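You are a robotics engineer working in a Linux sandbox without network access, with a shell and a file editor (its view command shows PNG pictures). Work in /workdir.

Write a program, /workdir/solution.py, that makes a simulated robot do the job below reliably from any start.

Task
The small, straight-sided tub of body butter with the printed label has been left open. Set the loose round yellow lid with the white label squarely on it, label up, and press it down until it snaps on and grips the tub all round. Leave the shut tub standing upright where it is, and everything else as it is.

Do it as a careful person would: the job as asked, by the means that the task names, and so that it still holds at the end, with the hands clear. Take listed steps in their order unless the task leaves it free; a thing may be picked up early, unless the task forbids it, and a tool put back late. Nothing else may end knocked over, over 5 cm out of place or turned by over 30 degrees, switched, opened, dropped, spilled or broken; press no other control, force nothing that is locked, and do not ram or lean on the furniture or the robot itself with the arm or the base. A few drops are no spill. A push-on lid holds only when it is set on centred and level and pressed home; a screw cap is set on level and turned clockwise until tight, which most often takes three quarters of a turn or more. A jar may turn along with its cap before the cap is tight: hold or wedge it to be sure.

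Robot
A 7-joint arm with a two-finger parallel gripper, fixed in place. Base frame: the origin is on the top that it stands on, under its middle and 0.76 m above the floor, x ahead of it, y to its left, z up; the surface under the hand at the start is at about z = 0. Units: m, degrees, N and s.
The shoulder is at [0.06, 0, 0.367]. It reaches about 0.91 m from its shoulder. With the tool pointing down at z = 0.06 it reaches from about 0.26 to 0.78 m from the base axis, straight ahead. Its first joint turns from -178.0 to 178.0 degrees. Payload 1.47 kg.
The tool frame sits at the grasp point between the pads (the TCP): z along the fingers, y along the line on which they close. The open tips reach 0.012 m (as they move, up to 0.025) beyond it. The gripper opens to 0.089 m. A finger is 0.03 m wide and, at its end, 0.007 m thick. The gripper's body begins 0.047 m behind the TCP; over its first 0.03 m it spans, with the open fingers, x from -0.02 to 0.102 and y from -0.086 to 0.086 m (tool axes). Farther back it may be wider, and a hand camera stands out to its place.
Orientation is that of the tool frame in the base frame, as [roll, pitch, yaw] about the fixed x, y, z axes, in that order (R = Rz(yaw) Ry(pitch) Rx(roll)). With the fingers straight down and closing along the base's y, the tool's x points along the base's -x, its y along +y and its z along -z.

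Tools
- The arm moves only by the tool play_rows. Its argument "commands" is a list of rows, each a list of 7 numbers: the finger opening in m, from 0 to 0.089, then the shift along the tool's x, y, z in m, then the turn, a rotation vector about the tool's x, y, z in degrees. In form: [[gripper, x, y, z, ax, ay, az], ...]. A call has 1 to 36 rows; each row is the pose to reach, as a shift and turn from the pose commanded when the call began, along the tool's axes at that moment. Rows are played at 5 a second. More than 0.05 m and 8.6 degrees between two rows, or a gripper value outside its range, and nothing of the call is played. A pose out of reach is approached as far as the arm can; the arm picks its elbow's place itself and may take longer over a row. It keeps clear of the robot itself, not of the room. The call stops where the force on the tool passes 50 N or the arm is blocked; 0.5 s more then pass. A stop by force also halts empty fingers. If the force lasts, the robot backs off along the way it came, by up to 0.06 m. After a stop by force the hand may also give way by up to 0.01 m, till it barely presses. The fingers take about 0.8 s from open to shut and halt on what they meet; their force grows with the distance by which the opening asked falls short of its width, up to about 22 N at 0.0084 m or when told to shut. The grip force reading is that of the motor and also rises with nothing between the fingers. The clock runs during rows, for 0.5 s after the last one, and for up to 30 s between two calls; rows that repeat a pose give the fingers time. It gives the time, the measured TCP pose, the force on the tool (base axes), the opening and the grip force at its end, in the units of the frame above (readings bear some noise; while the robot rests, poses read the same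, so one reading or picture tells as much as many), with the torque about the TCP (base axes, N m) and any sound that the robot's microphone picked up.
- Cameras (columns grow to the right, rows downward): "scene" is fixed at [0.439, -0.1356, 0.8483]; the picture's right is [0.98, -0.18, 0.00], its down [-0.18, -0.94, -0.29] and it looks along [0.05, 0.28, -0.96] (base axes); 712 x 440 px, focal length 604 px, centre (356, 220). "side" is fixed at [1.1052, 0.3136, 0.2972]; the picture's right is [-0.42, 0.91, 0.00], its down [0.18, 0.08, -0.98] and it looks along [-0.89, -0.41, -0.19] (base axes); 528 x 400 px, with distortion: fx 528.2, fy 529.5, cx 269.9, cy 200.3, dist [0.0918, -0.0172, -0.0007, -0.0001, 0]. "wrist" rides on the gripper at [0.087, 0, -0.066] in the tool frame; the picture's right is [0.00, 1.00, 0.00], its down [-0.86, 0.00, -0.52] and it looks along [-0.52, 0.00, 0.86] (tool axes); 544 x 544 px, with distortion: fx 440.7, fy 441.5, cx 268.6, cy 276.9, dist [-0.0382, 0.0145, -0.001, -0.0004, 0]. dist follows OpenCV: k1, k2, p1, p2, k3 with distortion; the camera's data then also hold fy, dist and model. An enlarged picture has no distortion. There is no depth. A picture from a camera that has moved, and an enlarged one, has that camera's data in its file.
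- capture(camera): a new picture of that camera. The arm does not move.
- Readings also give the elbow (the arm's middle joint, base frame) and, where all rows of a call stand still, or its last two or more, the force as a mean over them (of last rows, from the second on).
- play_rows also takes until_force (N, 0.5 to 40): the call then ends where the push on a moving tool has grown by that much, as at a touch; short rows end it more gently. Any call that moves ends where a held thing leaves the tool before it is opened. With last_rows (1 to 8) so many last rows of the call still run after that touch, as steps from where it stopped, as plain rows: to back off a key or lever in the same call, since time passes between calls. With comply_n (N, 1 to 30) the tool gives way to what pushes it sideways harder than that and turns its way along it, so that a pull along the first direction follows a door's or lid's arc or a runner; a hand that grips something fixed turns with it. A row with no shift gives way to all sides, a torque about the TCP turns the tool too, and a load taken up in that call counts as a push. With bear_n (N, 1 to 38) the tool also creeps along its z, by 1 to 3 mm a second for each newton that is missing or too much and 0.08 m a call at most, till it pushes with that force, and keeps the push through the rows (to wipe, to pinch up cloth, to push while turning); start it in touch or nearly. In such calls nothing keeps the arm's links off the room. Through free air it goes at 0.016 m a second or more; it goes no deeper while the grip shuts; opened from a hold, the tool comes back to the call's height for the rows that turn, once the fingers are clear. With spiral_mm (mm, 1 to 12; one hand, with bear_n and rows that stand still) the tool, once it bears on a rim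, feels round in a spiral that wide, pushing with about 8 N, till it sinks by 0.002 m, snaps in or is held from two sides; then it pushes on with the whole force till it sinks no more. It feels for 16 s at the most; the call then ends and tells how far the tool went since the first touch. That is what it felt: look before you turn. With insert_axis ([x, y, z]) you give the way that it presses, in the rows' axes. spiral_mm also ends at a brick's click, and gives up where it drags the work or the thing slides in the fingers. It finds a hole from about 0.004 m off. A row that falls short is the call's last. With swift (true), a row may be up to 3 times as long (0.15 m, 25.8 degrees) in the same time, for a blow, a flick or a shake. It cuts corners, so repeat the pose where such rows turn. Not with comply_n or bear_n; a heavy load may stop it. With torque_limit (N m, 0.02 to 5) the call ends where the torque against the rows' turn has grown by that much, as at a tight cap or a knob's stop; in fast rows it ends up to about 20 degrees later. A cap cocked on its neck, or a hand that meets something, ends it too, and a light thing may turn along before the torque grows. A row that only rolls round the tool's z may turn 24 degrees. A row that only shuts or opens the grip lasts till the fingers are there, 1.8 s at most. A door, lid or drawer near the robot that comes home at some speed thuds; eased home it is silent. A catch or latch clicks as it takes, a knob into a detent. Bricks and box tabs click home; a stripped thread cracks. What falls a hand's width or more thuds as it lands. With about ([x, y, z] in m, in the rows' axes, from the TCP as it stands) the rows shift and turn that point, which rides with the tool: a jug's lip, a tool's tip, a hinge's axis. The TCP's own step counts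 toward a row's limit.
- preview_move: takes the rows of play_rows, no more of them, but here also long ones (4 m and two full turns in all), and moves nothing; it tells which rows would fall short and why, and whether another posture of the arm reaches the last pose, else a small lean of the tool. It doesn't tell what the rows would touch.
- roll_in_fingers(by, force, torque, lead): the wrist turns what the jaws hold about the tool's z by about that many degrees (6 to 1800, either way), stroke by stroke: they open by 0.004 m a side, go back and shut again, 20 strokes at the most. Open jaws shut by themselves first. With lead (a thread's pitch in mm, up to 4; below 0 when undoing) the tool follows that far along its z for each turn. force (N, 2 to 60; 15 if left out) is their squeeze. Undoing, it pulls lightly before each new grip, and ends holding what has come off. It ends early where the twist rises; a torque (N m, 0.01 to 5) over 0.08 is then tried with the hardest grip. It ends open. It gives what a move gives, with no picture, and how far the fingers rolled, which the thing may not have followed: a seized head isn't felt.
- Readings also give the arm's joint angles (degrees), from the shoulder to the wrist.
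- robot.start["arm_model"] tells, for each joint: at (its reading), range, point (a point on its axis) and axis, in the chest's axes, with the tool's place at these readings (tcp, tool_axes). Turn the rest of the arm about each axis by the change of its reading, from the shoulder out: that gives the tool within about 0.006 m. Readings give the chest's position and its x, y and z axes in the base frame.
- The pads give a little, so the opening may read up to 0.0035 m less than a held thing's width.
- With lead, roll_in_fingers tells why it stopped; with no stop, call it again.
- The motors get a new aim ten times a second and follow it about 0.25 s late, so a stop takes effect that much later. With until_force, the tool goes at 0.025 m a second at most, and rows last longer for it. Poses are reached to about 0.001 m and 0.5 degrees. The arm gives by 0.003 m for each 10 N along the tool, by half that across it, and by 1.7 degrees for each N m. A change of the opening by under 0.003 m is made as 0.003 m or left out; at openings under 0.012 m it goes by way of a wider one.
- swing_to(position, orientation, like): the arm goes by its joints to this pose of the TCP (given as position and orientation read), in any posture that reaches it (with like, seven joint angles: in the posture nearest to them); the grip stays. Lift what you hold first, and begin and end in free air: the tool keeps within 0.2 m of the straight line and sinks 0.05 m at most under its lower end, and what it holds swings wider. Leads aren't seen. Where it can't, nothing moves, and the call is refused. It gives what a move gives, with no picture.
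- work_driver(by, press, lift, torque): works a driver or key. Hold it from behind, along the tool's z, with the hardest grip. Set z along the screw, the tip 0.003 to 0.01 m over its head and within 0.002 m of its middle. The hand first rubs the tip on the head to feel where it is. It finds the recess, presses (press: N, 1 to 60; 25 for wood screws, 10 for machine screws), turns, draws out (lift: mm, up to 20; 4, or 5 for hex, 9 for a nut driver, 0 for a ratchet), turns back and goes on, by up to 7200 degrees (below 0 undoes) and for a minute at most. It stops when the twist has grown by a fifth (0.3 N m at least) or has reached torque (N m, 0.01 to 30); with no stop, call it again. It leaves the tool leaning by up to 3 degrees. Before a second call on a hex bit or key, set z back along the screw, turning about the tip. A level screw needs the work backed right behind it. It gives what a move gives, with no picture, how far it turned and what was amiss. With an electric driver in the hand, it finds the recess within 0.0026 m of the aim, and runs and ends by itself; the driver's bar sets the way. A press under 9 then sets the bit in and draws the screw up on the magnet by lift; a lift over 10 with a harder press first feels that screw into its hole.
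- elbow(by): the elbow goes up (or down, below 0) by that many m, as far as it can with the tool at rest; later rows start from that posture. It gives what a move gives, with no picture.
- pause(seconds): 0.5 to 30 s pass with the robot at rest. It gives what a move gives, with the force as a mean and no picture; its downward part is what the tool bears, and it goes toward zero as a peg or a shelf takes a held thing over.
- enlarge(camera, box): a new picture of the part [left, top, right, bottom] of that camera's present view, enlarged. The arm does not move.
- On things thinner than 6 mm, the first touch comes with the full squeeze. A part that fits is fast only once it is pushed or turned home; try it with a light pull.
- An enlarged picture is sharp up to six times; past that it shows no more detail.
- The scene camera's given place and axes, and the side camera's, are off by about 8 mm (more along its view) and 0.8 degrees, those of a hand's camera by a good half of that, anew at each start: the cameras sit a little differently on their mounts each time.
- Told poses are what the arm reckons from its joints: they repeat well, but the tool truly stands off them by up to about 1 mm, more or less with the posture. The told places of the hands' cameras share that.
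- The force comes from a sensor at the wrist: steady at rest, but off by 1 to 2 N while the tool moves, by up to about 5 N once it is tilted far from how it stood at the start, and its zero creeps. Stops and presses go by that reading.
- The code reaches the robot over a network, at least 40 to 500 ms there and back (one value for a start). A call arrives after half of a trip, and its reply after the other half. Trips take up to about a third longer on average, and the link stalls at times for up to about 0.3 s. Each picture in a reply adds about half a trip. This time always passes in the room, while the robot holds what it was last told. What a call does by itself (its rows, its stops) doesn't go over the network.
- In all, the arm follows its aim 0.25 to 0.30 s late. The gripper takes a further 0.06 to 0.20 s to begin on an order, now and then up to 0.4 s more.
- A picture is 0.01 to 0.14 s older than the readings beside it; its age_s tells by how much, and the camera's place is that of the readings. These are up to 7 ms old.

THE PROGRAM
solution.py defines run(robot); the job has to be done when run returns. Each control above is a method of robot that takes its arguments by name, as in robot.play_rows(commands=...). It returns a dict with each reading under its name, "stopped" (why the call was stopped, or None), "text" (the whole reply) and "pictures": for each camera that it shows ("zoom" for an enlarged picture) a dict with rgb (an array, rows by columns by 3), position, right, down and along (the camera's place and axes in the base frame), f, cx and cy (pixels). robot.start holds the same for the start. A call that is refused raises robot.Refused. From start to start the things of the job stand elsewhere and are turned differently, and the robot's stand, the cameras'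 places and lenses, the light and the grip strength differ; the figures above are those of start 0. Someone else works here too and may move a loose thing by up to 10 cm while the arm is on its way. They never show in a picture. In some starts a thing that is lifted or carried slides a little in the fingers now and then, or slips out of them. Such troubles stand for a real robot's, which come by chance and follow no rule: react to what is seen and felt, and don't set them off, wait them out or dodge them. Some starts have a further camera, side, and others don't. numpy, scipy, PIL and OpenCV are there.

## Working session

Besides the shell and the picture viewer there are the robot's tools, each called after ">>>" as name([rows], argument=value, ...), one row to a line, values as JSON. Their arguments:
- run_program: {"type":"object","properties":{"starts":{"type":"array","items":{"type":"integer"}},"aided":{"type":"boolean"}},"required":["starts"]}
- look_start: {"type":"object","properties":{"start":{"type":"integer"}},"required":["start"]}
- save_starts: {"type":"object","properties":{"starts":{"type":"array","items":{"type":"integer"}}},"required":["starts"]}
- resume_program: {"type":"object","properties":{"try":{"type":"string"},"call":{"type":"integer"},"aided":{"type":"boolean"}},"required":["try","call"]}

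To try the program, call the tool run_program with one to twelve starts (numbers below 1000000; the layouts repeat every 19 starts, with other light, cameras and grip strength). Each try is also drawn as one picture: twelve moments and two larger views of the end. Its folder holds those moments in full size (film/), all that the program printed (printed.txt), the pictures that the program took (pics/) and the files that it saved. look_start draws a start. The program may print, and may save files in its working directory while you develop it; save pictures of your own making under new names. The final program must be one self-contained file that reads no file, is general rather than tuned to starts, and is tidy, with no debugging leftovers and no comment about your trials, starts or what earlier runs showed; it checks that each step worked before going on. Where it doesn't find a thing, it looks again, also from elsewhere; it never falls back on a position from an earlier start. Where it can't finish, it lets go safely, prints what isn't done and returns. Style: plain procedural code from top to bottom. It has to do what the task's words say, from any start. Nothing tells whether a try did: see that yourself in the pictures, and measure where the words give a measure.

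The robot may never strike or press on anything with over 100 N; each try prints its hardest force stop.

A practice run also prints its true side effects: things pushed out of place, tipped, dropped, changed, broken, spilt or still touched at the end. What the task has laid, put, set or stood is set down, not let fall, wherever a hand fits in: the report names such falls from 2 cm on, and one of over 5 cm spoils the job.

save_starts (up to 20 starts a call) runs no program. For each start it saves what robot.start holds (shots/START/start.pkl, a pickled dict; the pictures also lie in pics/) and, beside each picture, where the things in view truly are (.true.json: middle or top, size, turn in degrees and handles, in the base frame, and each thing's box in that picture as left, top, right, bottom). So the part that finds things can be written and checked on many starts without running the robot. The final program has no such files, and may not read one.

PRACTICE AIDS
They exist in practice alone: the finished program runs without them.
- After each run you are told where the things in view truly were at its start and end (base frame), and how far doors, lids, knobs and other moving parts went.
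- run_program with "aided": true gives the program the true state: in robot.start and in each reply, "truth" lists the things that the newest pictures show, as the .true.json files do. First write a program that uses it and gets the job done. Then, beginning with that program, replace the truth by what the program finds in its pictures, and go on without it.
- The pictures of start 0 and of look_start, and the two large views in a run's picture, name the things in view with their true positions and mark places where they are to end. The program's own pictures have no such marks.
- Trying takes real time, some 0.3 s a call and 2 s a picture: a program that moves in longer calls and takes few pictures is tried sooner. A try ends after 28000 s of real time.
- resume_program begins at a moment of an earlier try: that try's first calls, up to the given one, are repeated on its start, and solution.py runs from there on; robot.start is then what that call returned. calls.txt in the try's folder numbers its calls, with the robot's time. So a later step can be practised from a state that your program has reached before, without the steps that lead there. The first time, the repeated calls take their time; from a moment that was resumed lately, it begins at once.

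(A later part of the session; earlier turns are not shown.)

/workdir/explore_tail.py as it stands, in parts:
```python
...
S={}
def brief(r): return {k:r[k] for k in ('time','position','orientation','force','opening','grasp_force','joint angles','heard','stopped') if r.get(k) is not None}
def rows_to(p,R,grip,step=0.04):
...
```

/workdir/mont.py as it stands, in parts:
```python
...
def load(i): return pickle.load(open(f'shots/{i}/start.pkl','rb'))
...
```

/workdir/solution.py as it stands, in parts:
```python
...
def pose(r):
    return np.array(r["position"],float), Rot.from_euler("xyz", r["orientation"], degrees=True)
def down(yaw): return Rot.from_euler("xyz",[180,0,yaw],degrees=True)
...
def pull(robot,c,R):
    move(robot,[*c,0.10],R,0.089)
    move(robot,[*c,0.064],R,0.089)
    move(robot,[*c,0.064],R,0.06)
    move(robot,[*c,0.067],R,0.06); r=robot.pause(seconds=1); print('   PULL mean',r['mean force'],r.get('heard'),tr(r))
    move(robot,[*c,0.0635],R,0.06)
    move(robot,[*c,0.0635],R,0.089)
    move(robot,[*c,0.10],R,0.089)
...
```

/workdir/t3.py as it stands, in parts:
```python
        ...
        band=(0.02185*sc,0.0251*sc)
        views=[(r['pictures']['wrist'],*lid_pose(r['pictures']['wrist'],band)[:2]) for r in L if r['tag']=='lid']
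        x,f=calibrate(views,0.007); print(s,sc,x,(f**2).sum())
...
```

View /workdir/pics/t.png

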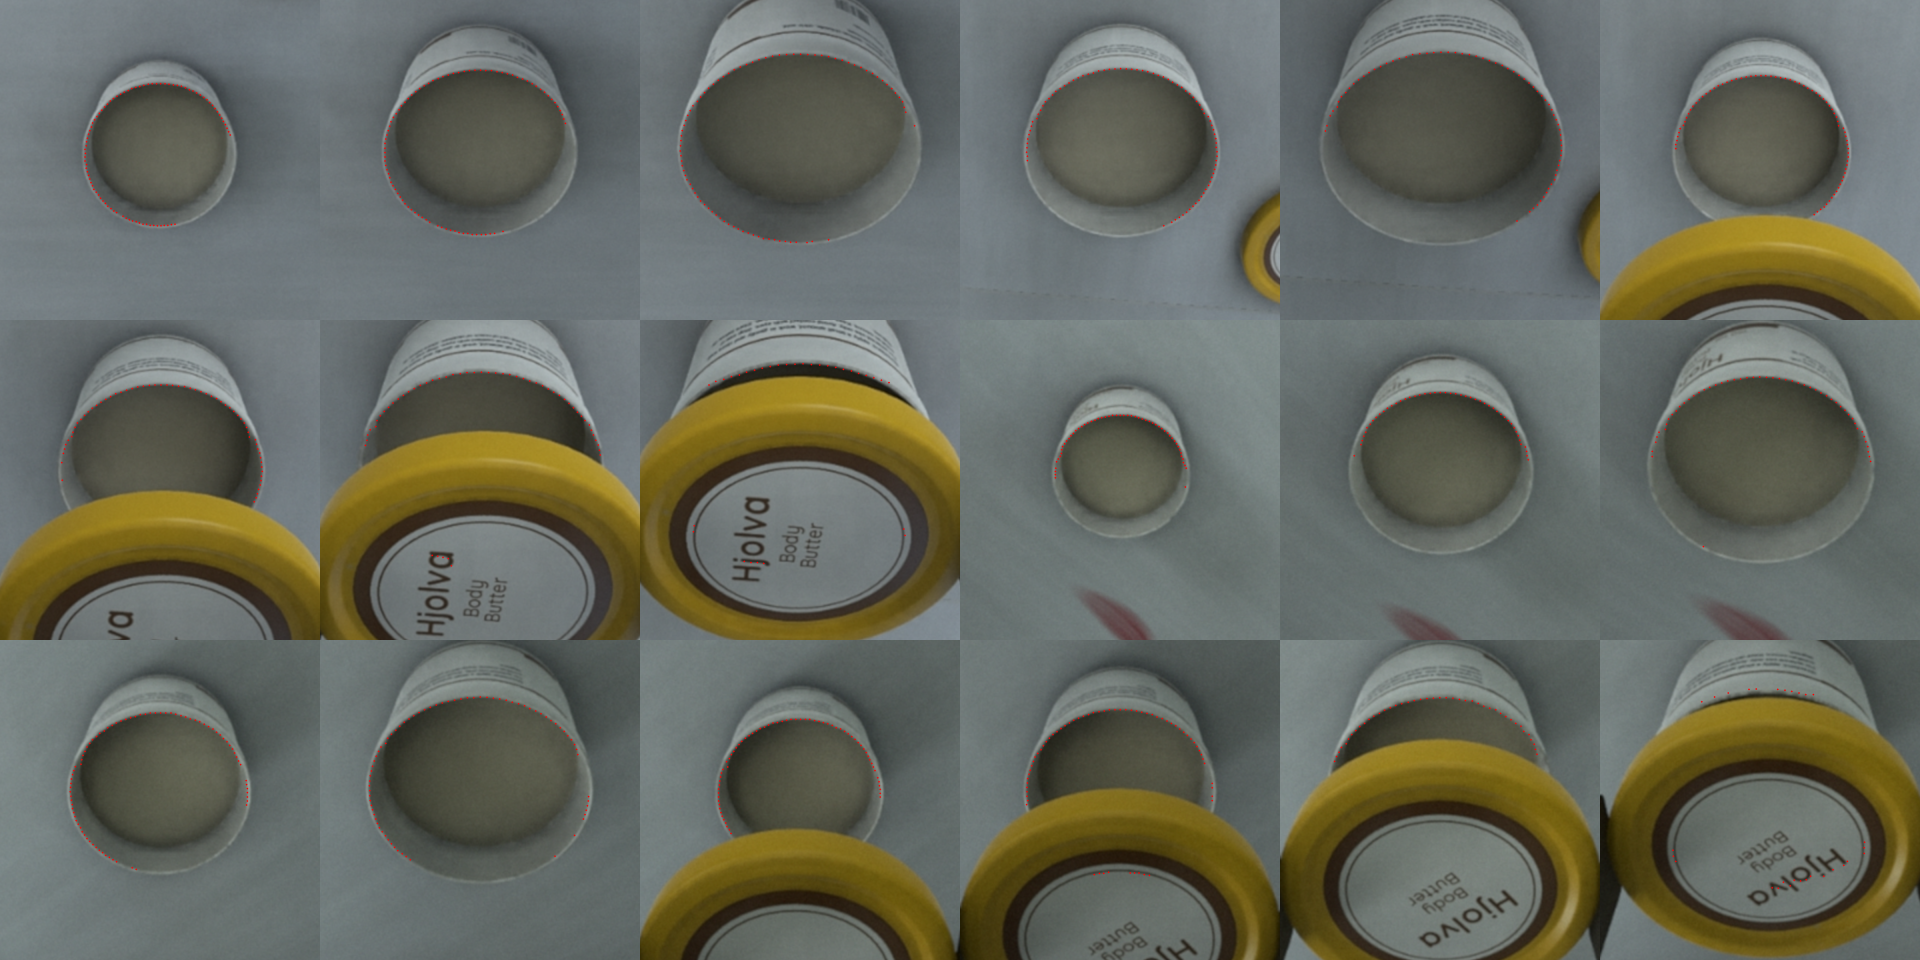

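```bash
cd /workdir; cat > core.py <<'E'
"""Set the yellow lid on the open tub of body butter and press it home.

Each round begins with a look at the lid. If it is not seated on the tub, it is picked up and set
on; if it is, it is pressed in its middle and then tried with a light pull.
"""
import cv2
import numpy as np
from scipy.ndimage import gaussian_filter1d
from scipy.optimize import least_squares
from scipy.spatial.transform import Rotation

# The things (m). A lid's place is the middle of its underside, the tub's the middle of its rim.
LID_RADIUS, LID_HEIGHT = 0.036, 0.010
LABEL_HEIGHT = 0.0076
LABEL_BAND = (0.0222, 0.0255)       # inner and outer radius of the label's brown border
TUB_RADIUS, TUB_HEIGHT = 0.032, 0.049
MOUTH_RADIUS = 0.0305
SEAT_HEIGHT = 0.0448                # the lid's underside when it lies loose on the tub

# The hand (m): openings, and how far the fingertips reach beyond the TCP with them.
OPEN, HOLD, SHUT = 0.089, 0.060, 0.0
TIP_OPEN, TIP_HOLD, TIP_SHUT = 0.012, 0.018, 0.025

LOOK_HEIGHT, CARRY_HEIGHT, LOW_HEIGHT = 0.17, 0.115, 0.095
LOOKOUTS = [(0.45, -35), (0.42, 50), (0.68, 20), (0.68, -10), (0.45, 10)]   # radius, bearing
UP = np.array([0.0, 0.0, 1.0])
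CELL = 0.002
ANGLES = np.linspace(0, 2 * np.pi, 120, endpoint=False)


# ---------------------------------------------------------------- cameras

def project(cam, points):
    """Pixels of points in the base frame; nan for those far outside the view."""
    d = np.asarray(points, float) - cam["position"]
    depth = d @ cam["along"]
    depth = np.where(depth > 0.01, depth, np.nan)
    x, y = d @ cam["right"] / depth, d @ cam["down"] / depth
    k1, k2, p1, p2, k3 = cam.get("dist", np.zeros(5))
    r2 = x * x + y * y
    r2 = np.where(r2 < 1.5, r2, np.nan)
    k = 1 + r2 * (k1 + r2 * (k2 + r2 * k3))
    u = x * k + 2 * p1 * x * y + p2 * (r2 + 2 * x * x)
    v = y * k + 2 * p2 * x * y + p1 * (r2 + 2 * y * y)
    return np.stack([cam["cx"] + cam["f"] * u, cam["cy"] + cam.get("fy", cam["f"]) * v], -1)


def rays(cam, pixels):
    """Directions in the base frame in which the camera sees these pixels."""
    matrix = np.array([[cam["f"], 0, cam["cx"]], [0, cam.get("fy", cam["f"]), cam["cy"]], [0, 0, 1]])
    dist = np.asarray(cam.get("dist", np.zeros(5)), float)
    xy = cv2.undistortPoints(np.asarray(pixels, float).reshape(-1, 1, 2), matrix, dist).reshape(-1, 2)
    return xy[:, :1] * cam["right"] + xy[:, 1:] * cam["down"] + cam["along"]


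def sample(image, pixels):
    """The image's values at a two-dimensional array of pixels; nan outside the image."""
    p = np.nan_to_num(pixels, nan=-99.0).astype(np.float32)
    return cv2.remap(image, p[..., 0], p[..., 1], cv2.INTER_LINEAR,
                     borderMode=cv2.BORDER_CONSTANT, borderValue=(np.nan,) * 3)


def camera_axes(cam):
    return np.stack([cam["right"], cam["down"], cam["along"]], 1)


def corrected(cam, error):
    """The picture with its camera shifted by error[:3] and turned by error[3:], in its own axes."""
    axes = camera_axes(cam)
    right, down, along = (axes @ Rotation.from_rotvec(error[3:]).as_matrix()).T
    return dict(cam, position=cam["position"] + axes @ error[:3], right=right, down=down, along=along)


def colours(cam):
    return cv2.GaussianBlur(cam["rgb"].astype(np.float32), (0, 0), 0.8)


def yellowness(rgb):
    return np.log((rgb[..., 0] + rgb[..., 1]) / 2 + 4) - np.log(rgb[..., 2] + 4)


def redness(rgb):
    return np.log(rgb[..., 0] + 4) - np.log(rgb[..., 1] + 4)


# ---------------------------------------------------------------- spotting the things from afar

def top_view(cam, z):
    """A grid on the level plane z, cut to what the camera sees, and the colours on it."""
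    x, y = np.meshgrid(np.arange(-0.1, 0.95, CELL), np.arange(-0.8, 0.8, CELL), indexing="ij")
    grid = np.stack([x, y, np.full_like(x, z)], -1)
    rgb = sample(colours(cam), project(cam, grid))
    seen = np.isfinite(rgb[..., 0])
    part = np.ix_(seen.any(1), seen.any(0)) if seen.any() else np.s_[:, :]
    return grid[part], rgb[part]


def ring_means(values, inner, outer, sectors=1):
    """For each cell of a top view, the mean over each sector of a ring around it."""
    n = int(outer / CELL) + 1
    a, b = np.mgrid[-n:n + 1, -n:n + 1] * CELL
    ring = (np.hypot(a, b) >= inner) & (np.hypot(a, b) <= outer)
    sector = np.floor(np.arctan2(a, b) / (2 * np.pi) % 1 * sectors)
    seen = np.isfinite(values).astype(np.float32)
    values = np.nan_to_num(values).astype(np.float32)
    means = []
    for k in range(sectors):
        kernel = (ring & (sector == k)).astype(np.float32)
        kernel /= kernel.sum()
        share = cv2.filter2D(seen, -1, kernel, borderType=cv2.BORDER_CONSTANT)
        total = cv2.filter2D(values, -1, kernel, borderType=cv2.BORDER_CONSTANT)
        means.append(np.where(share > 0.6, total / np.maximum(share, 0.6), np.nan))
    return np.array(means)


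def peaks(grid, score, least):
    """The places (x, y) of the two best scores above least, the best first."""
    score = np.nan_to_num(score, nan=-9.0)
    score[np.hypot(grid[..., 0], grid[..., 1]) > 0.85] = -9
    places = []
    while len(places) < 2 and score.max() > least:
        best = grid[np.unravel_index(score.argmax(), score.shape)]
        places.append(best[:2])
        score[np.linalg.norm(grid - best, axis=-1) < 0.05] = -9
    return places


def spot_lid(cam):
    """Places of yellow rings as large as the lid, with no yellow within or around them."""
    grid, rgb = top_view(cam, LID_HEIGHT)
    yellow = np.clip((yellowness(rgb) - 0.4) / 0.35, 0, 1) * (np.abs(redness(rgb) - 0.2) < 0.3)
    ring = np.sort(np.nan_to_num(ring_means(yellow, 0.028, 0.034, 8)), 0)[1:4].mean(0)
    return peaks(grid, ring - ring_means(yellow, 0, 0.018)[0] - ring_means(yellow, 0.042, 0.05)[0], 0.25)


def spot_tub(cam):
    """Places of even, cream-coloured discs as large as the tub's mouth."""
    grid, rgb = top_view(cam, TUB_HEIGHT - 0.008)
    yellow, red = yellowness(rgb), redness(rgb)
    quarters = ring_means(yellow, 0, 0.022, 4)
    around = np.sort(ring_means(yellow, 0.034, 0.044, 8), 0)
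    mean = ring_means(yellow, 0, 0.022)[0]
    spread = np.sqrt(np.maximum(ring_means(yellow ** 2, 0, 0.022)[0] - mean ** 2, 0))
    tint = ring_means(red, 0, 0.022)[0] - ring_means(red, 0.034, 0.044)[0]
    score = quarters.min(0) - around[5] - (around[5] - around[1]) - spread - np.abs(tint - 0.03)
    return peaks(grid, np.where(mean - around[3] < 0.5, score, np.nan), 0.04)


# ---------------------------------------------------------------- measuring them from close by

def spokes(normal):
    """Unit vectors all round a circle with this normal."""
    first = np.cross([0, 1, 0], normal)
    first /= np.linalg.norm(first)
    return np.outer(np.cos(ANGLES), first) + np.outer(np.sin(ANGLES), np.cross(normal, first))


def edge_rays(cam, image, centre, normal, radius, reach):
    """Rays to where the image brightens outward within reach of a circle, one a spoke at most."""
    radii = radius + np.linspace(-reach, reach, 41)
    pixels = project(cam, centre + spokes(normal)[:, None] * radii[:, None])
    slope = gaussian_filter1d(sample(image, pixels), 1.5, axis=1, order=1, mode="nearest")
    slope = np.nan_to_num(slope, nan=-9.0)
    n, k = np.arange(len(slope)), slope[:, 1:-1].argmax(1) + 1
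    before, peak, after = slope[n, k - 1], slope[n, k], slope[n, k + 1]
    shift = 0.5 * (before - after) / np.minimum(before - 2 * peak + after, -1e-9)
    points = pixels[n, k] + shift[:, None] * (pixels[n, k + 1] - pixels[n, k - 1]) / 2
    good = (peak > np.maximum(before, after)) & (np.minimum(before, after) > 0)
    good &= peak > 0.2 * np.percentile(peak, 90)
    return rays(cam, points[good]) if good.any() else np.zeros((0, 3))


def off_circle(cam, directions, centre, normal, radius):
    """By how many mm rays miss a circle, in its plane."""
    reach = (centre - cam["position"]) @ normal / (directions @ normal)
    points = cam["position"] + directions * reach[:, None]
    return (np.linalg.norm(points - centre, axis=1) - radius) * 1000


def fit_circle(cam, directions, radius, centre, normal, tolerance):
    """The centre and normal of the circle that the rays meet, and how many do so."""
    def unpack(x):
        return x[:3], np.r_[x[3:], 1] / np.linalg.norm(np.r_[x[3:], 1])
    fit = least_squares(lambda x: off_circle(cam, directions, *unpack(x), radius),
                        np.r_[centre, normal[:2] / normal[2]], loss="cauchy", f_scale=tolerance,
                        x_scale=[0.001] * 3 + [0.02] * 2, max_nfev=60)
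    return *unpack(fit.x), np.sum(np.abs(fit.fun) < 2 * tolerance)


def label_outlines(cam):
    """Rough centres and normals of the round holes in the picture's yellow areas."""
    rgb = colours(cam)
    yellow = ((yellowness(rgb) > 0.62) & (np.abs(redness(rgb) - 0.18) < 0.25)).astype(np.uint8)
    yellow = cv2.morphologyEx(yellow, cv2.MORPH_CLOSE, np.ones((3, 3)))
    contours, links = cv2.findContours(yellow, cv2.RETR_CCOMP, cv2.CHAIN_APPROX_NONE)
    outlines = []
    for k, contour in enumerate(contours):
        if links[0, k, 3] < 0 or cv2.contourArea(contour) < 1500:
            continue
        directions = rays(cam, contour[::3, 0])
        flat = directions[:, :2] / -directions[:, 2:]
        a, b, c = np.linalg.lstsq(np.c_[2 * flat, np.ones(len(flat))], (flat ** 2).sum(1), rcond=None)[0]
        centre = cam["position"] + np.array([a, b, -1]) * LABEL_BAND[1] / np.sqrt(c + a * a + b * b)
        outlines.append(fit_circle(cam, directions, LABEL_BAND[1], centre, UP, 0.5)[:2])
    return outlines


def measure_lid(cam, expected=None):
    """The lid's place and normal from the brown border of its label, or None."""
    starts = label_outlines(cam)
    if expected is not None:
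        starts.append((expected[0] + LABEL_HEIGHT * expected[1], expected[1]))
    green = np.log(colours(cam)[..., 1] + 60)
    for centre, normal in starts:
        for reach in (0.004, 0.002, 0.001):
            inner = edge_rays(cam, -green, centre, normal, LABEL_BAND[0], reach)
            outer = edge_rays(cam, green, centre, normal, LABEL_BAND[1], reach)
            hits = 0
            if min(len(inner), len(outer)) < 30:
                break
            radius = np.repeat(LABEL_BAND, [len(inner), len(outer)])
            centre, normal, hits = fit_circle(cam, np.vstack([inner, outer]), radius, centre, normal, 0.2)
        if hits > 1.1 * len(ANGLES):
            return centre - LABEL_HEIGHT * normal, normal
    return None


def measure_tub(cam, near):
    """The middle of the tub's rim, if it is in the picture within 2 cm of near (x, y); or None."""
    rgb = colours(cam)
    blue = np.log(rgb[..., 2] + 10)
    blue[cv2.dilate((yellowness(rgb) > 0.62).astype(np.uint8), np.ones((7, 7))) > 0] = np.nan
    shifts = np.mgrid[-20:21, -20:21, 0:1].reshape(3, -1).T * 0.001
    centres = np.r_[near[:2], TUB_HEIGHT] + shifts
    inside, outside = (sample(blue, project(cam, centres[:, None] + spokes(UP) * (MOUTH_RADIUS + d)))
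                       for d in (-0.001, 0.001))
    centre = centres[np.clip(np.nan_to_num(outside - inside), -0.1, 0.4).sum(1).argmax()]
    for reach in (0.002, 0.0012):
        edge = edge_rays(cam, blue, centre, UP, MOUTH_RADIUS, reach)
        if len(edge) < 30:
            return None
        fit = least_squares(lambda xy: off_circle(cam, edge, np.r_[xy, TUB_HEIGHT], UP, MOUTH_RADIUS),
                            centre[:2], loss="cauchy", f_scale=0.2, x_scale=0.001)
        centre = np.r_[fit.x, TUB_HEIGHT]
    return centre if np.sum(np.abs(fit.fun) < 0.35) >= max(30, 0.6 * len(edge)) else None


def tilt(normal):
    return np.degrees(np.arccos(np.clip(normal[2], -1, 1)))


def seated(lid):
    return abs(lid[0][2] - SEAT_HEIGHT) < 0.0028 and tilt(lid[1]) < 2.5


# ---------------------------------------------------------------- moving the arm

def pose(arm):
    reading = arm["reading"]
    return np.array(reading["position"]), Rotation.from_euler("xyz", reading["orientation"], degrees=True)


def bearing(place):
    return np.degrees(np.arctan2(place[1], place[0]))


def heading(yaw):
    return np.array([np.cos(np.radians(yaw)), np.sin(np.radians(yaw))])


def pointing_down(yaw):
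    """The tool's orientation with the fingers down and the camera on the side of heading(yaw)."""
    return Rotation.from_euler("xyz", [180, 0, yaw], degrees=True)


def present_yaw(arm):
    """The tool's yaw, counted in the turn that the last joint is in."""
    reading = arm["reading"]
    about = bearing(reading["position"]) - reading["joint angles"][6]
    return about + (reading["orientation"][2] - about + 180) % 360 - 180


def rows_to(arm, position, rotation, step):
    here, turned = pose(arm)
    shift = turned.inv().apply(position - here)
    turn = (turned.inv() * rotation).as_rotvec(degrees=True)
    count = int(np.ceil(max(np.linalg.norm(shift) / step, np.linalg.norm(turn) / 8, 1)))
    count = min(count, 33)
    return [[arm["grip"], *(np.r_[shift, turn] * k / count).tolist()] for k in range(1, count + 1)]


def play(arm, rows, **options):
    arm["reading"] = arm["robot"].play_rows(commands=rows, **options)
    return arm["reading"]


def go(arm, position, rotation=None, step=0.03):
    """Move straight through free air and come to rest; tell whether the tool got there."""
    rows = rows_to(arm, position, pose(arm)[1] if rotation is None else rotation, step)
    play(arm, rows + rows[-1:] * 3)
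    return np.linalg.norm(pose(arm)[0] - position) < 0.005


def go_exactly(arm, position, rotation):
    for _ in range(5):
        arrived = go(arm, position, rotation, step=0.015)
        here, turned = pose(arm)
        if np.linalg.norm((here - position)[:2]) < 0.0003 and (turned.inv() * rotation).magnitude() < 0.007:
            break
    return arrived


def rise_to(arm, z):
    here = pose(arm)[0]
    if here[2] < z - 0.003:
        go(arm, np.r_[here[:2], z], step=0.015)


def travel(arm, xy, z, yaw):
    """Go round the robot's column to a place, fingers down; tell whether the tool got there."""
    rise_to(arm, min(z, CARRY_HEIGHT))
    here = pose(arm)[0]
    start = np.array([np.hypot(*here[:2]), bearing(here), here[2], present_yaw(arm)])
    change = np.array([np.hypot(*xy[:2]), bearing(xy), z, yaw]) - start
    legs = int(np.ceil(max(abs(change[1]) / 35, abs(change[3]) / 100, 1)))
    for leg in range(1, legs + 1):
        radius, angle, height, turn = start + change * leg / legs
        arrived = go(arm, np.r_[radius * heading(angle), height], pointing_down(turn))
    return arrived


def feel_down(arm, lowest, force):
    """Sink slowly, to the height lowest at most; tell whether the tool met something."""
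    here, turned = pose(arm)
    rows = rows_to(arm, np.r_[here[:2], lowest], turned, 0.0015)
    return play(arm, rows, until_force=force)["stopped"] is not None


def set_grip(arm, opening):
    arm["grip"] = opening
    return play(arm, [[opening, 0, 0, 0, 0, 0, 0]] * 2)["opening"]


def holding(arm):
    return arm["grip"] == HOLD and abs(arm["reading"]["opening"] - 2 * LID_RADIUS) < 0.005


def upward_force(arm):
    arm["reading"] = arm["robot"].pause(seconds=1.0)
    return arm["reading"].get("mean force", arm["reading"]["force"])[2]


def look(arm, camera="wrist"):
    picture = arm["robot"].capture(camera=camera)["pictures"][camera]
    return corrected(picture, arm["camera error"]) if camera == "wrist" else picture


# ---------------------------------------------------------------- finding the things

def likely_places(arm, name, spot):
    """Where a thing was last seen, then whatever the cameras show of it from ever new lookouts."""
    if arm[name] is not None:
        yield arm[name]
    for lookout in [None, None] + LOOKOUTS:
        if lookout:
            travel(arm, lookout[0] * heading(lookout[1]), 0.28, lookout[1])
        for picture in [look(arm, "scene"), look(arm)]:
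            yield from spot(picture)


def find_lid(arm):
    """Bring the hand over the lid and return the lid's place and normal."""
    for place in likely_places(arm, "lid", spot_lid):
        travel(arm, place, LOOK_HEIGHT, bearing(place) + arm["turn"])
        lid = measure_lid(look(arm))
        if lid:
            arm["lid"] = lid[0][:2]
            return lid
    raise RuntimeError("the lid is nowhere to be seen with its label up")


def find_tub(arm):
    """Bring the hand beside the open tub and return the middle of its rim."""
    for place in likely_places(arm, "tub", spot_tub):
        yaw = bearing(place) + arm["turn"]
        travel(arm, place[:2] - 0.04 * heading(yaw), CARRY_HEIGHT + 0.01, yaw)
        picture = look(arm)
        for near in spot_tub(picture):
            tub = measure_tub(picture, near)
            if tub is not None:
                arm["tub"] = tub[:2]
                return tub
    raise RuntimeError("the open tub is nowhere to be seen")


def calibrate(arm):
    """Work out how the hand's camera sits on its mount from views of the lid lying on the table."""
    def misfit(x, views):
        terms = [x[:3] / 0.008, x[3:6] / 0.01]
        for cam, (place, normal) in views:
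            true = corrected(cam, x[:6])
            turn = camera_axes(true) @ camera_axes(cam).T
            terms.append((true["position"] + turn @ (place - cam["position"]) - [*x[6:], 0]) / 0.0003)
            terms.append((turn @ normal)[:2] / 0.003)
        return np.concatenate(terms)

    for _ in range(4):
        place = find_lid(arm)[0]
        views = []
        for turn, z in [(45, 0.13), (-45, 0.13), (0, 0.15), (0, 0.085)]:
            travel(arm, place, z, bearing(place) + turn)
            picture = look(arm)
            lid = measure_lid(picture)
            if not lid or np.linalg.norm(lid[0] - place) > 0.03:
                break
            views.append((picture, lid))
        else:
            fit = least_squares(misfit, np.r_[np.zeros(6), place[:2]], x_scale=0.001, args=(views,))
            if np.abs(fit.fun).max() < 5:
                arm["camera error"] = fit.x[:6]
                return
    raise RuntimeError("the views of the lid do not agree with each other")


# ---------------------------------------------------------------- the steps of the job

def grasp_yaws(arm, cam, lid):
    """Yaws for taking the lid, those with the most room for fingers and camera first."""
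    place, normal = lid
    along, across = np.meshgrid(np.linspace(-0.02, 0.02, 15), np.linspace(0.043, 0.064, 8))
    along, across = np.vstack([along, along]), np.vstack([across, -across])
    yaws = bearing(place) + np.arange(-90, 91, 15)
    image, patches = np.log(colours(cam) + 20), []
    for yaw in yaws:
        xy = place[:2] + along[..., None] * heading(yaw) + across[..., None] * heading(yaw + 90)
        patches.append(sample(image, project(cam, np.dstack([xy, np.zeros_like(along)]))))
    bare = np.nanmedian(np.reshape(patches, (-1, 3)), 0)
    costs = []
    for yaw, patch in zip(yaws, patches):
        cost = np.mean(np.abs(patch - bare).max(-1) > 0.25) + abs(yaw - bearing(place)) / 2000
        cost += 5 * abs(normal[:2] @ heading(yaw + 90))
        if place[2] < TUB_HEIGHT - 0.015:
            for part in (0.06 * heading(yaw + 90), 0.06 * heading(yaw - 90), 0.05 * heading(yaw)):
                cost += 20 * max(0, 0.075 - np.linalg.norm(place[:2] + part - arm["tub"]))
        costs.append(cost)
    return yaws[np.argsort(costs)]


def straddle_lid(arm, lid, yaw):
    """Lower the open fingers on both sides of the lid; return the lid as seen then, or None."""
    height = max(lid[0][2] + 0.05, LOW_HEIGHT)
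    if not travel(arm, lid[0], height, yaw):
        return None
    seen = measure_lid(look(arm))
    if not seen or np.linalg.norm(seen[0] - lid[0]) > 0.008:
        return None
    place = seen[0]
    grip_height = max(place[2], 0) + TIP_HOLD + 0.001
    top = place[2] + LID_HEIGHT + LID_RADIUS * np.sin(np.radians(tilt(seen[1])))
    go(arm, np.r_[place[:2], top + TIP_OPEN + 0.012], pointing_down(yaw), step=0.015)
    if feel_down(arm, grip_height, 3) or abs(pose(arm)[0][2] - grip_height) > 0.003:
        return None
    go(arm, np.r_[place[:2], grip_height])
    seen = measure_lid(look(arm), seen)
    return seen if seen and np.linalg.norm(seen[0][:2] - pose(arm)[0][:2]) < 0.005 else None


def pick_lid(arm, lid):
    """Take the lid by its edge and lift it; tell whether it is in the hand."""
    yaws = grasp_yaws(arm, look(arm), lid)
    yaw = next((y for y in yaws if all(abs(y - bad) > 20 for bad in arm["bad yaws"])), yaws[0])
    if not straddle_lid(arm, lid, yaw):
        arm["bad yaws"].append(yaw)
        return False
    arm["bad yaws"] = []
    arm["turn"] = yaw - bearing(lid[0])
    set_grip(arm, HOLD)
    if holding(arm):
        rise_to(arm, CARRY_HEIGHT)
    return holding(arm)


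def aim_lid(arm, lid, target):
    """The tool's pose that holds the lid level with its place at target."""
    here, turned = pose(arm)
    level = Rotation.align_vectors([UP], [lid[1]])[0]
    return target - level.apply(lid[0] - here), level * turned


def set_lid_on(arm):
    """Centre the held lid over the tub and lower it; tell whether it went over the rim."""
    tub = find_tub(arm)
    for gap in (0.035, 0.035):
        picture = look(arm)
        lid, tub = measure_lid(picture), measure_tub(picture, tub)
        if not holding(arm) or not lid or tub is None or tilt(lid[1]) > 25:
            return False
        go_exactly(arm, *aim_lid(arm, lid, tub + gap * UP))
    picture = look(arm)
    lid, tub = measure_lid(picture), measure_tub(picture, tub)
    if not holding(arm) or not lid or tub is None:
        return False
    position, rotation = aim_lid(arm, lid, tub + 0.004 * UP)
    go_exactly(arm, position, rotation)
    feel_down(arm, position[2] - 0.004 - (TUB_HEIGHT - SEAT_HEIGHT) - 0.005, 3)
    lid = measure_lid(look(arm))
    arm["lid"] = tub[:2]
    return bool(lid) and seated(lid)


def press_lid(arm, lid, force):
    """Press the lid's middle with the shut fingertips; tell whether it was pressed."""
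    place = lid[0]
    touch = place[2] + LID_HEIGHT + TIP_SHUT
    rotation = pointing_down(present_yaw(arm))
    set_grip(arm, SHUT)
    go_exactly(arm, np.r_[place[:2], touch + 0.008], rotation)
    pressed = feel_down(arm, touch - 0.005, 3)
    if pressed:
        before = pose(arm)[0][2]
        reply = play(arm, [[SHUT, 0, 0, 0, 0, 0, 0]] * 12, bear_n=force)
        print(f"pressed with {reply['force'][2]:.0f} N: the lid sank by "
              f"{(before - pose(arm)[0][2]) * 1000:.1f} mm, heard: {reply.get('heard', 'nothing')}")
    go(arm, np.r_[place[:2], touch + 0.04], rotation, step=0.008)
    set_grip(arm, OPEN)
    return pressed


def lid_holds(arm):
    """Pull lightly at the lid; tell whether the tub's weight comes with it."""
    lid = measure_lid(look(arm))
    if not lid or not seated(lid) or not straddle_lid(arm, lid, present_yaw(arm)):
        return False
    unloaded = upward_force(arm)
    set_grip(arm, HOLD)
    here = pose(arm)[0]
    go(arm, here + 0.004 * UP, step=0.002)
    weight = unloaded - upward_force(arm)
    go(arm, here, step=0.002)
    set_grip(arm, OPEN)
    print(f"light pull: the lid bears {weight:.1f} N")
    return weight > 0.9


def let_go(arm):
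    """Set down what is in the hand, open the fingers and rise clear."""
    if holding(arm):
        feel_down(arm, TIP_HOLD - 0.005, 3)
    if arm["grip"] != OPEN:
        set_grip(arm, OPEN)
    rise_to(arm, LOOK_HEIGHT)


def shut_tub(arm):
    find_tub(arm)
    calibrate(arm)
    force = 22
    for _ in range(12):
        lid = find_lid(arm)
        if not seated(lid):
            if pick_lid(arm, lid):
                for _ in range(3):
                    if set_lid_on(arm) or not holding(arm):
                        break
            set_grip(arm, OPEN)
        elif press_lid(arm, lid, force):
            if lid_holds(arm):
                return
            force = 32
    raise RuntimeError("the lid would not go on and hold")


def run(robot):
    arm = {"robot": robot, "reading": robot.start, "grip": OPEN, "camera error": np.zeros(6),
           "turn": 0.0, "bad yaws": [], "lid": None, "tub": None}
    try:
        shut_tub(arm)
        print("Done: the lid is snapped onto the tub.")
    except (RuntimeError, robot.Refused) as trouble:
        print(f"Not done: the tub is not shut, because {trouble}.")
    let_go(arm)
E
cat > devtail.py <<'E'


# ---- development wrapper
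import pickle as _pk, types as _ty
_LOG=[]
def _tr(r): return ' '.join('%s%s/%s'%(t['name'][0],t['centre'],t['tilt']) for t in r.get('truth',[]) if t['name']=='body butter' or (t['name']=='lid' and t['size'][0]>0.06))
def _wrap(robot):
    w=_ty.SimpleNamespace(start=robot.start,Refused=robot.Refused)
    def mk(name):
        def f(**kw):
            r=getattr(robot,name)(**kw)
            import inspect
            who='>'.join(s.function for s in inspect.stack()[1:6][::-1] if s.function not in('play','run','_run','shut_tub','<listcomp>','<genexpr>','g') and not s.function.startswith('_'))
            opts={k:v for k,v in kw.items() if k!='commands'}
            _LOG.append((name,who,opts,r))
            if name!='capture':
                print('%3d'%len(_LOG),who,opts or '',*[r.get(k) for k in ('time','position','orientation','force','opening')],r.get('heard',''),(r.get('stopped') or '')[:70],_tr(r),' '.join(l for l in r['text'].split('\n') if 'short' in l))
            else: print('%3d'%len(_LOG),who,kw['camera'],r.get('heard',''))
            return r
        return f
    for n in ('play_rows','capture','pause','preview_move','enlarge'): setattr(w,n,mk(n))
    return w
def _trace(name):
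    fn=globals()[name]
    def g(*a,**k):
        o=fn(*a,**k)
        s=o
        if name=='measure_lid' and o: s='%s tilt %s'%(np.round(o[0]*1000,2),np.round(np.degrees(o[1][:2]),2))
        if name=='measure_tub' and o is not None: s=np.round(o*1000,2)
        if name=='calibrate': s=np.round(a[0]['camera error']*1000,1); _LOG[-1][3]['cal']=a[0]['camera error']
        if name=='grasp_yaws': s=np.round(o[:4])
        print('       =',name,s)
        return o
    globals()[name]=g
for _n in ('measure_lid','measure_tub','calibrate','spot_lid','spot_tub','grasp_yaws'): _trace(_n)
_run=run
def run(robot):
    try: _run(_wrap(robot))
    finally: _pk.dump(_LOG,open('log.pkl','wb'))
E
cat core.py devtail.py > solution.py; python3 - <<'E'
import core,pickle,numpy as np,time
np.set_printoptions(precision=4,suppress=True)
for s in (1,15):
    L=pickle.load(open(f'runs/006_start{s}/log.pkl','rb'))
    for k,r in enumerate(L):
        c=r['pictures']['wrist'];t=time.time()
        sp=core.spot_tub(c)
        print(k,r['tag'],core.measure_lid(c),sp,[core.measure_tub(c,p) for p in sp],round(time.time()-t,2))
E
```

```text
0 lid (array([ 0.5516, -0.0286,  0.0087]), array([-0.0101, -0.0085,  0.9999])) [array([0.62 , 0.074])] [None] 0.2
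1 tub None [array([0.616, 0.074])] [None] 0.13
2 tub None [array([0.614, 0.078])] [None] 0.09
3 tub None [array([0.614, 0.078])] [None] 0.08
4 tub (array([ 0.5498, -0.0292,  0.0089]), array([ 0.007 , -0.0048,  1.    ])) [array([0.604, 0.07 ])] [None] 0.1
5 tub None [array([0.606, 0.068])] [None] 0.08
6 lid (array([ 0.5498, -0.0293,  0.0089]), array([ 0.0064, -0.0037,  1.    ])) [] [] 0.08
7 lid (array([ 0.5498, -0.0296,  0.0088]), array([ 0.0042, -0.0039,  1.    ])) [] [] 0.06
8 lid (array([ 0.5501, -0.0299,  0.0089]), array([ 0.0045, -0.0046,  1.    ])) [] [] 0.05
9 lid (array([ 0.5504, -0.0299,  0.009 ]), array([ 0.004 , -0.0048,  1.    ])) [] [] 0.05
10 held (array([ 0.5504, -0.0305,  0.0089]), array([ 0.004 , -0.0048,  1.    ])) [] [] 0.05
11 held (array([ 0.5504, -0.0298,  0.1492]), array([ 0.0041, -0.0051,  1.    ])) [] [] 0.09
12 over (array([0.6138, 0.069 , 0.1486]), array([ 0.0037, -0.0052,  1.    ])) [array([0.61 , 0.068])] [None] 0.11
13 over (array([0.6134, 0.0693, 0.1185]), array([ 0.0044, -0.0053,  1.    ])) [] [] 0.07
14 over (array([0.6133, 0.0688, 0.0888]), array([ 0.0042, -0.0052,  1.    ])) [] [] 0.06
15 over (array([0.6136, 0.0696, 0.0691]), array([ 0.0043, -0.0049,  1.    ])) [] [] 0.06
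16 touch (array([0.6138, 0.069 , 0.0536]), array([ 0.0042, -0.0055,  1.    ])) [] [] 0.06
17 pressed (array([0.6153, 0.0694, 0.0536]), array([ 0.0024, -0.0049,  1.    ])) [] [] 0.06
18 shut (array([0.6136, 0.0696, 0.0537]), array([ 0.0031, -0.0045,  1.    ])) [] [] 0.06
19 shut (array([0.6135, 0.0696, 0.0536]), array([ 0.004 , -0.0056,  1.    ])) [] [] 0.07
0 lid (array([ 0.2308,  0.163 , -0.0054]), array([0.0171, 0.0103, 0.9998])) [] [] 0.12
1 tub None [array([0.392, 0.046])] [array([0.3935, 0.0449, 0.049 ])] 0.12
2 tub None [array([0.392, 0.046])] [array([0.3933, 0.0456, 0.049 ])] 0.09
3 tub None [array([0.39 , 0.048])] [array([0.3936, 0.0464, 0.049 ])] 0.08
4 tub None [array([0.4  , 0.046])] [None] 0.09
5 tub None [array([0.4  , 0.046])] [None] 0.09
6 lid (array([ 0.2341,  0.165 , -0.0045]), array([ 0.004 , -0.0049,  1.    ])) [] [] 0.08
7 lid (array([ 0.2342,  0.165 , -0.0047]), array([ 0.0079, -0.0008,  1.    ])) [] [] 0.07
8 lid (array([ 0.2345,  0.1645, -0.0046]), array([ 0.0084, -0.0003,  1.    ])) [] [] 0.06
9 lid (array([ 0.2349,  0.1647, -0.0047]), array([0.0071, 0.0002, 1.    ])) [] [] 0.05
10 held (array([ 0.2349,  0.1651, -0.0047]), array([0.0071, 0.0003, 1.    ])) [] [] 0.05
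11 held (array([0.2354, 0.1646, 0.1356]), array([0.0064, 0.001 , 1.    ])) [] [] 0.08
12 over (array([0.3981, 0.0449, 0.135 ]), array([0.0068, 0.0003, 1.    ])) [array([0.408, 0.044])] [array([0.3986, 0.0445, 0.049 ])] 0.11
13 over (array([0.3987, 0.0441, 0.1052]), array([0.0058, 0.0004, 1.    ])) [] [] 0.07
14 over (array([0.3982, 0.0442, 0.0756]), array([ 0.007 , -0.0002,  1.    ])) [] [] 0.07
15 over (array([0.3981, 0.0442, 0.0551]), array([ 0.0067, -0.0001,  1.    ])) [] [] 0.06
16 touch (array([0.3979, 0.0445, 0.0437]), array([ 0.0986, -0.0026,  0.9951])) [] [] 0.06
17 pressed (array([0.3987, 0.0445, 0.04  ]), array([ 0.0196, -0.0007,  0.9998])) [] [] 0.06
18 shut (array([0.3976, 0.0444, 0.04  ]), array([ 0.0098, -0.001 ,  1.    ])) [] [] 0.07
19 shut (array([0.3974, 0.0444, 0.0399]), array([ 0.0076, -0.0016,  1.    ])) [] [] 0.08
```

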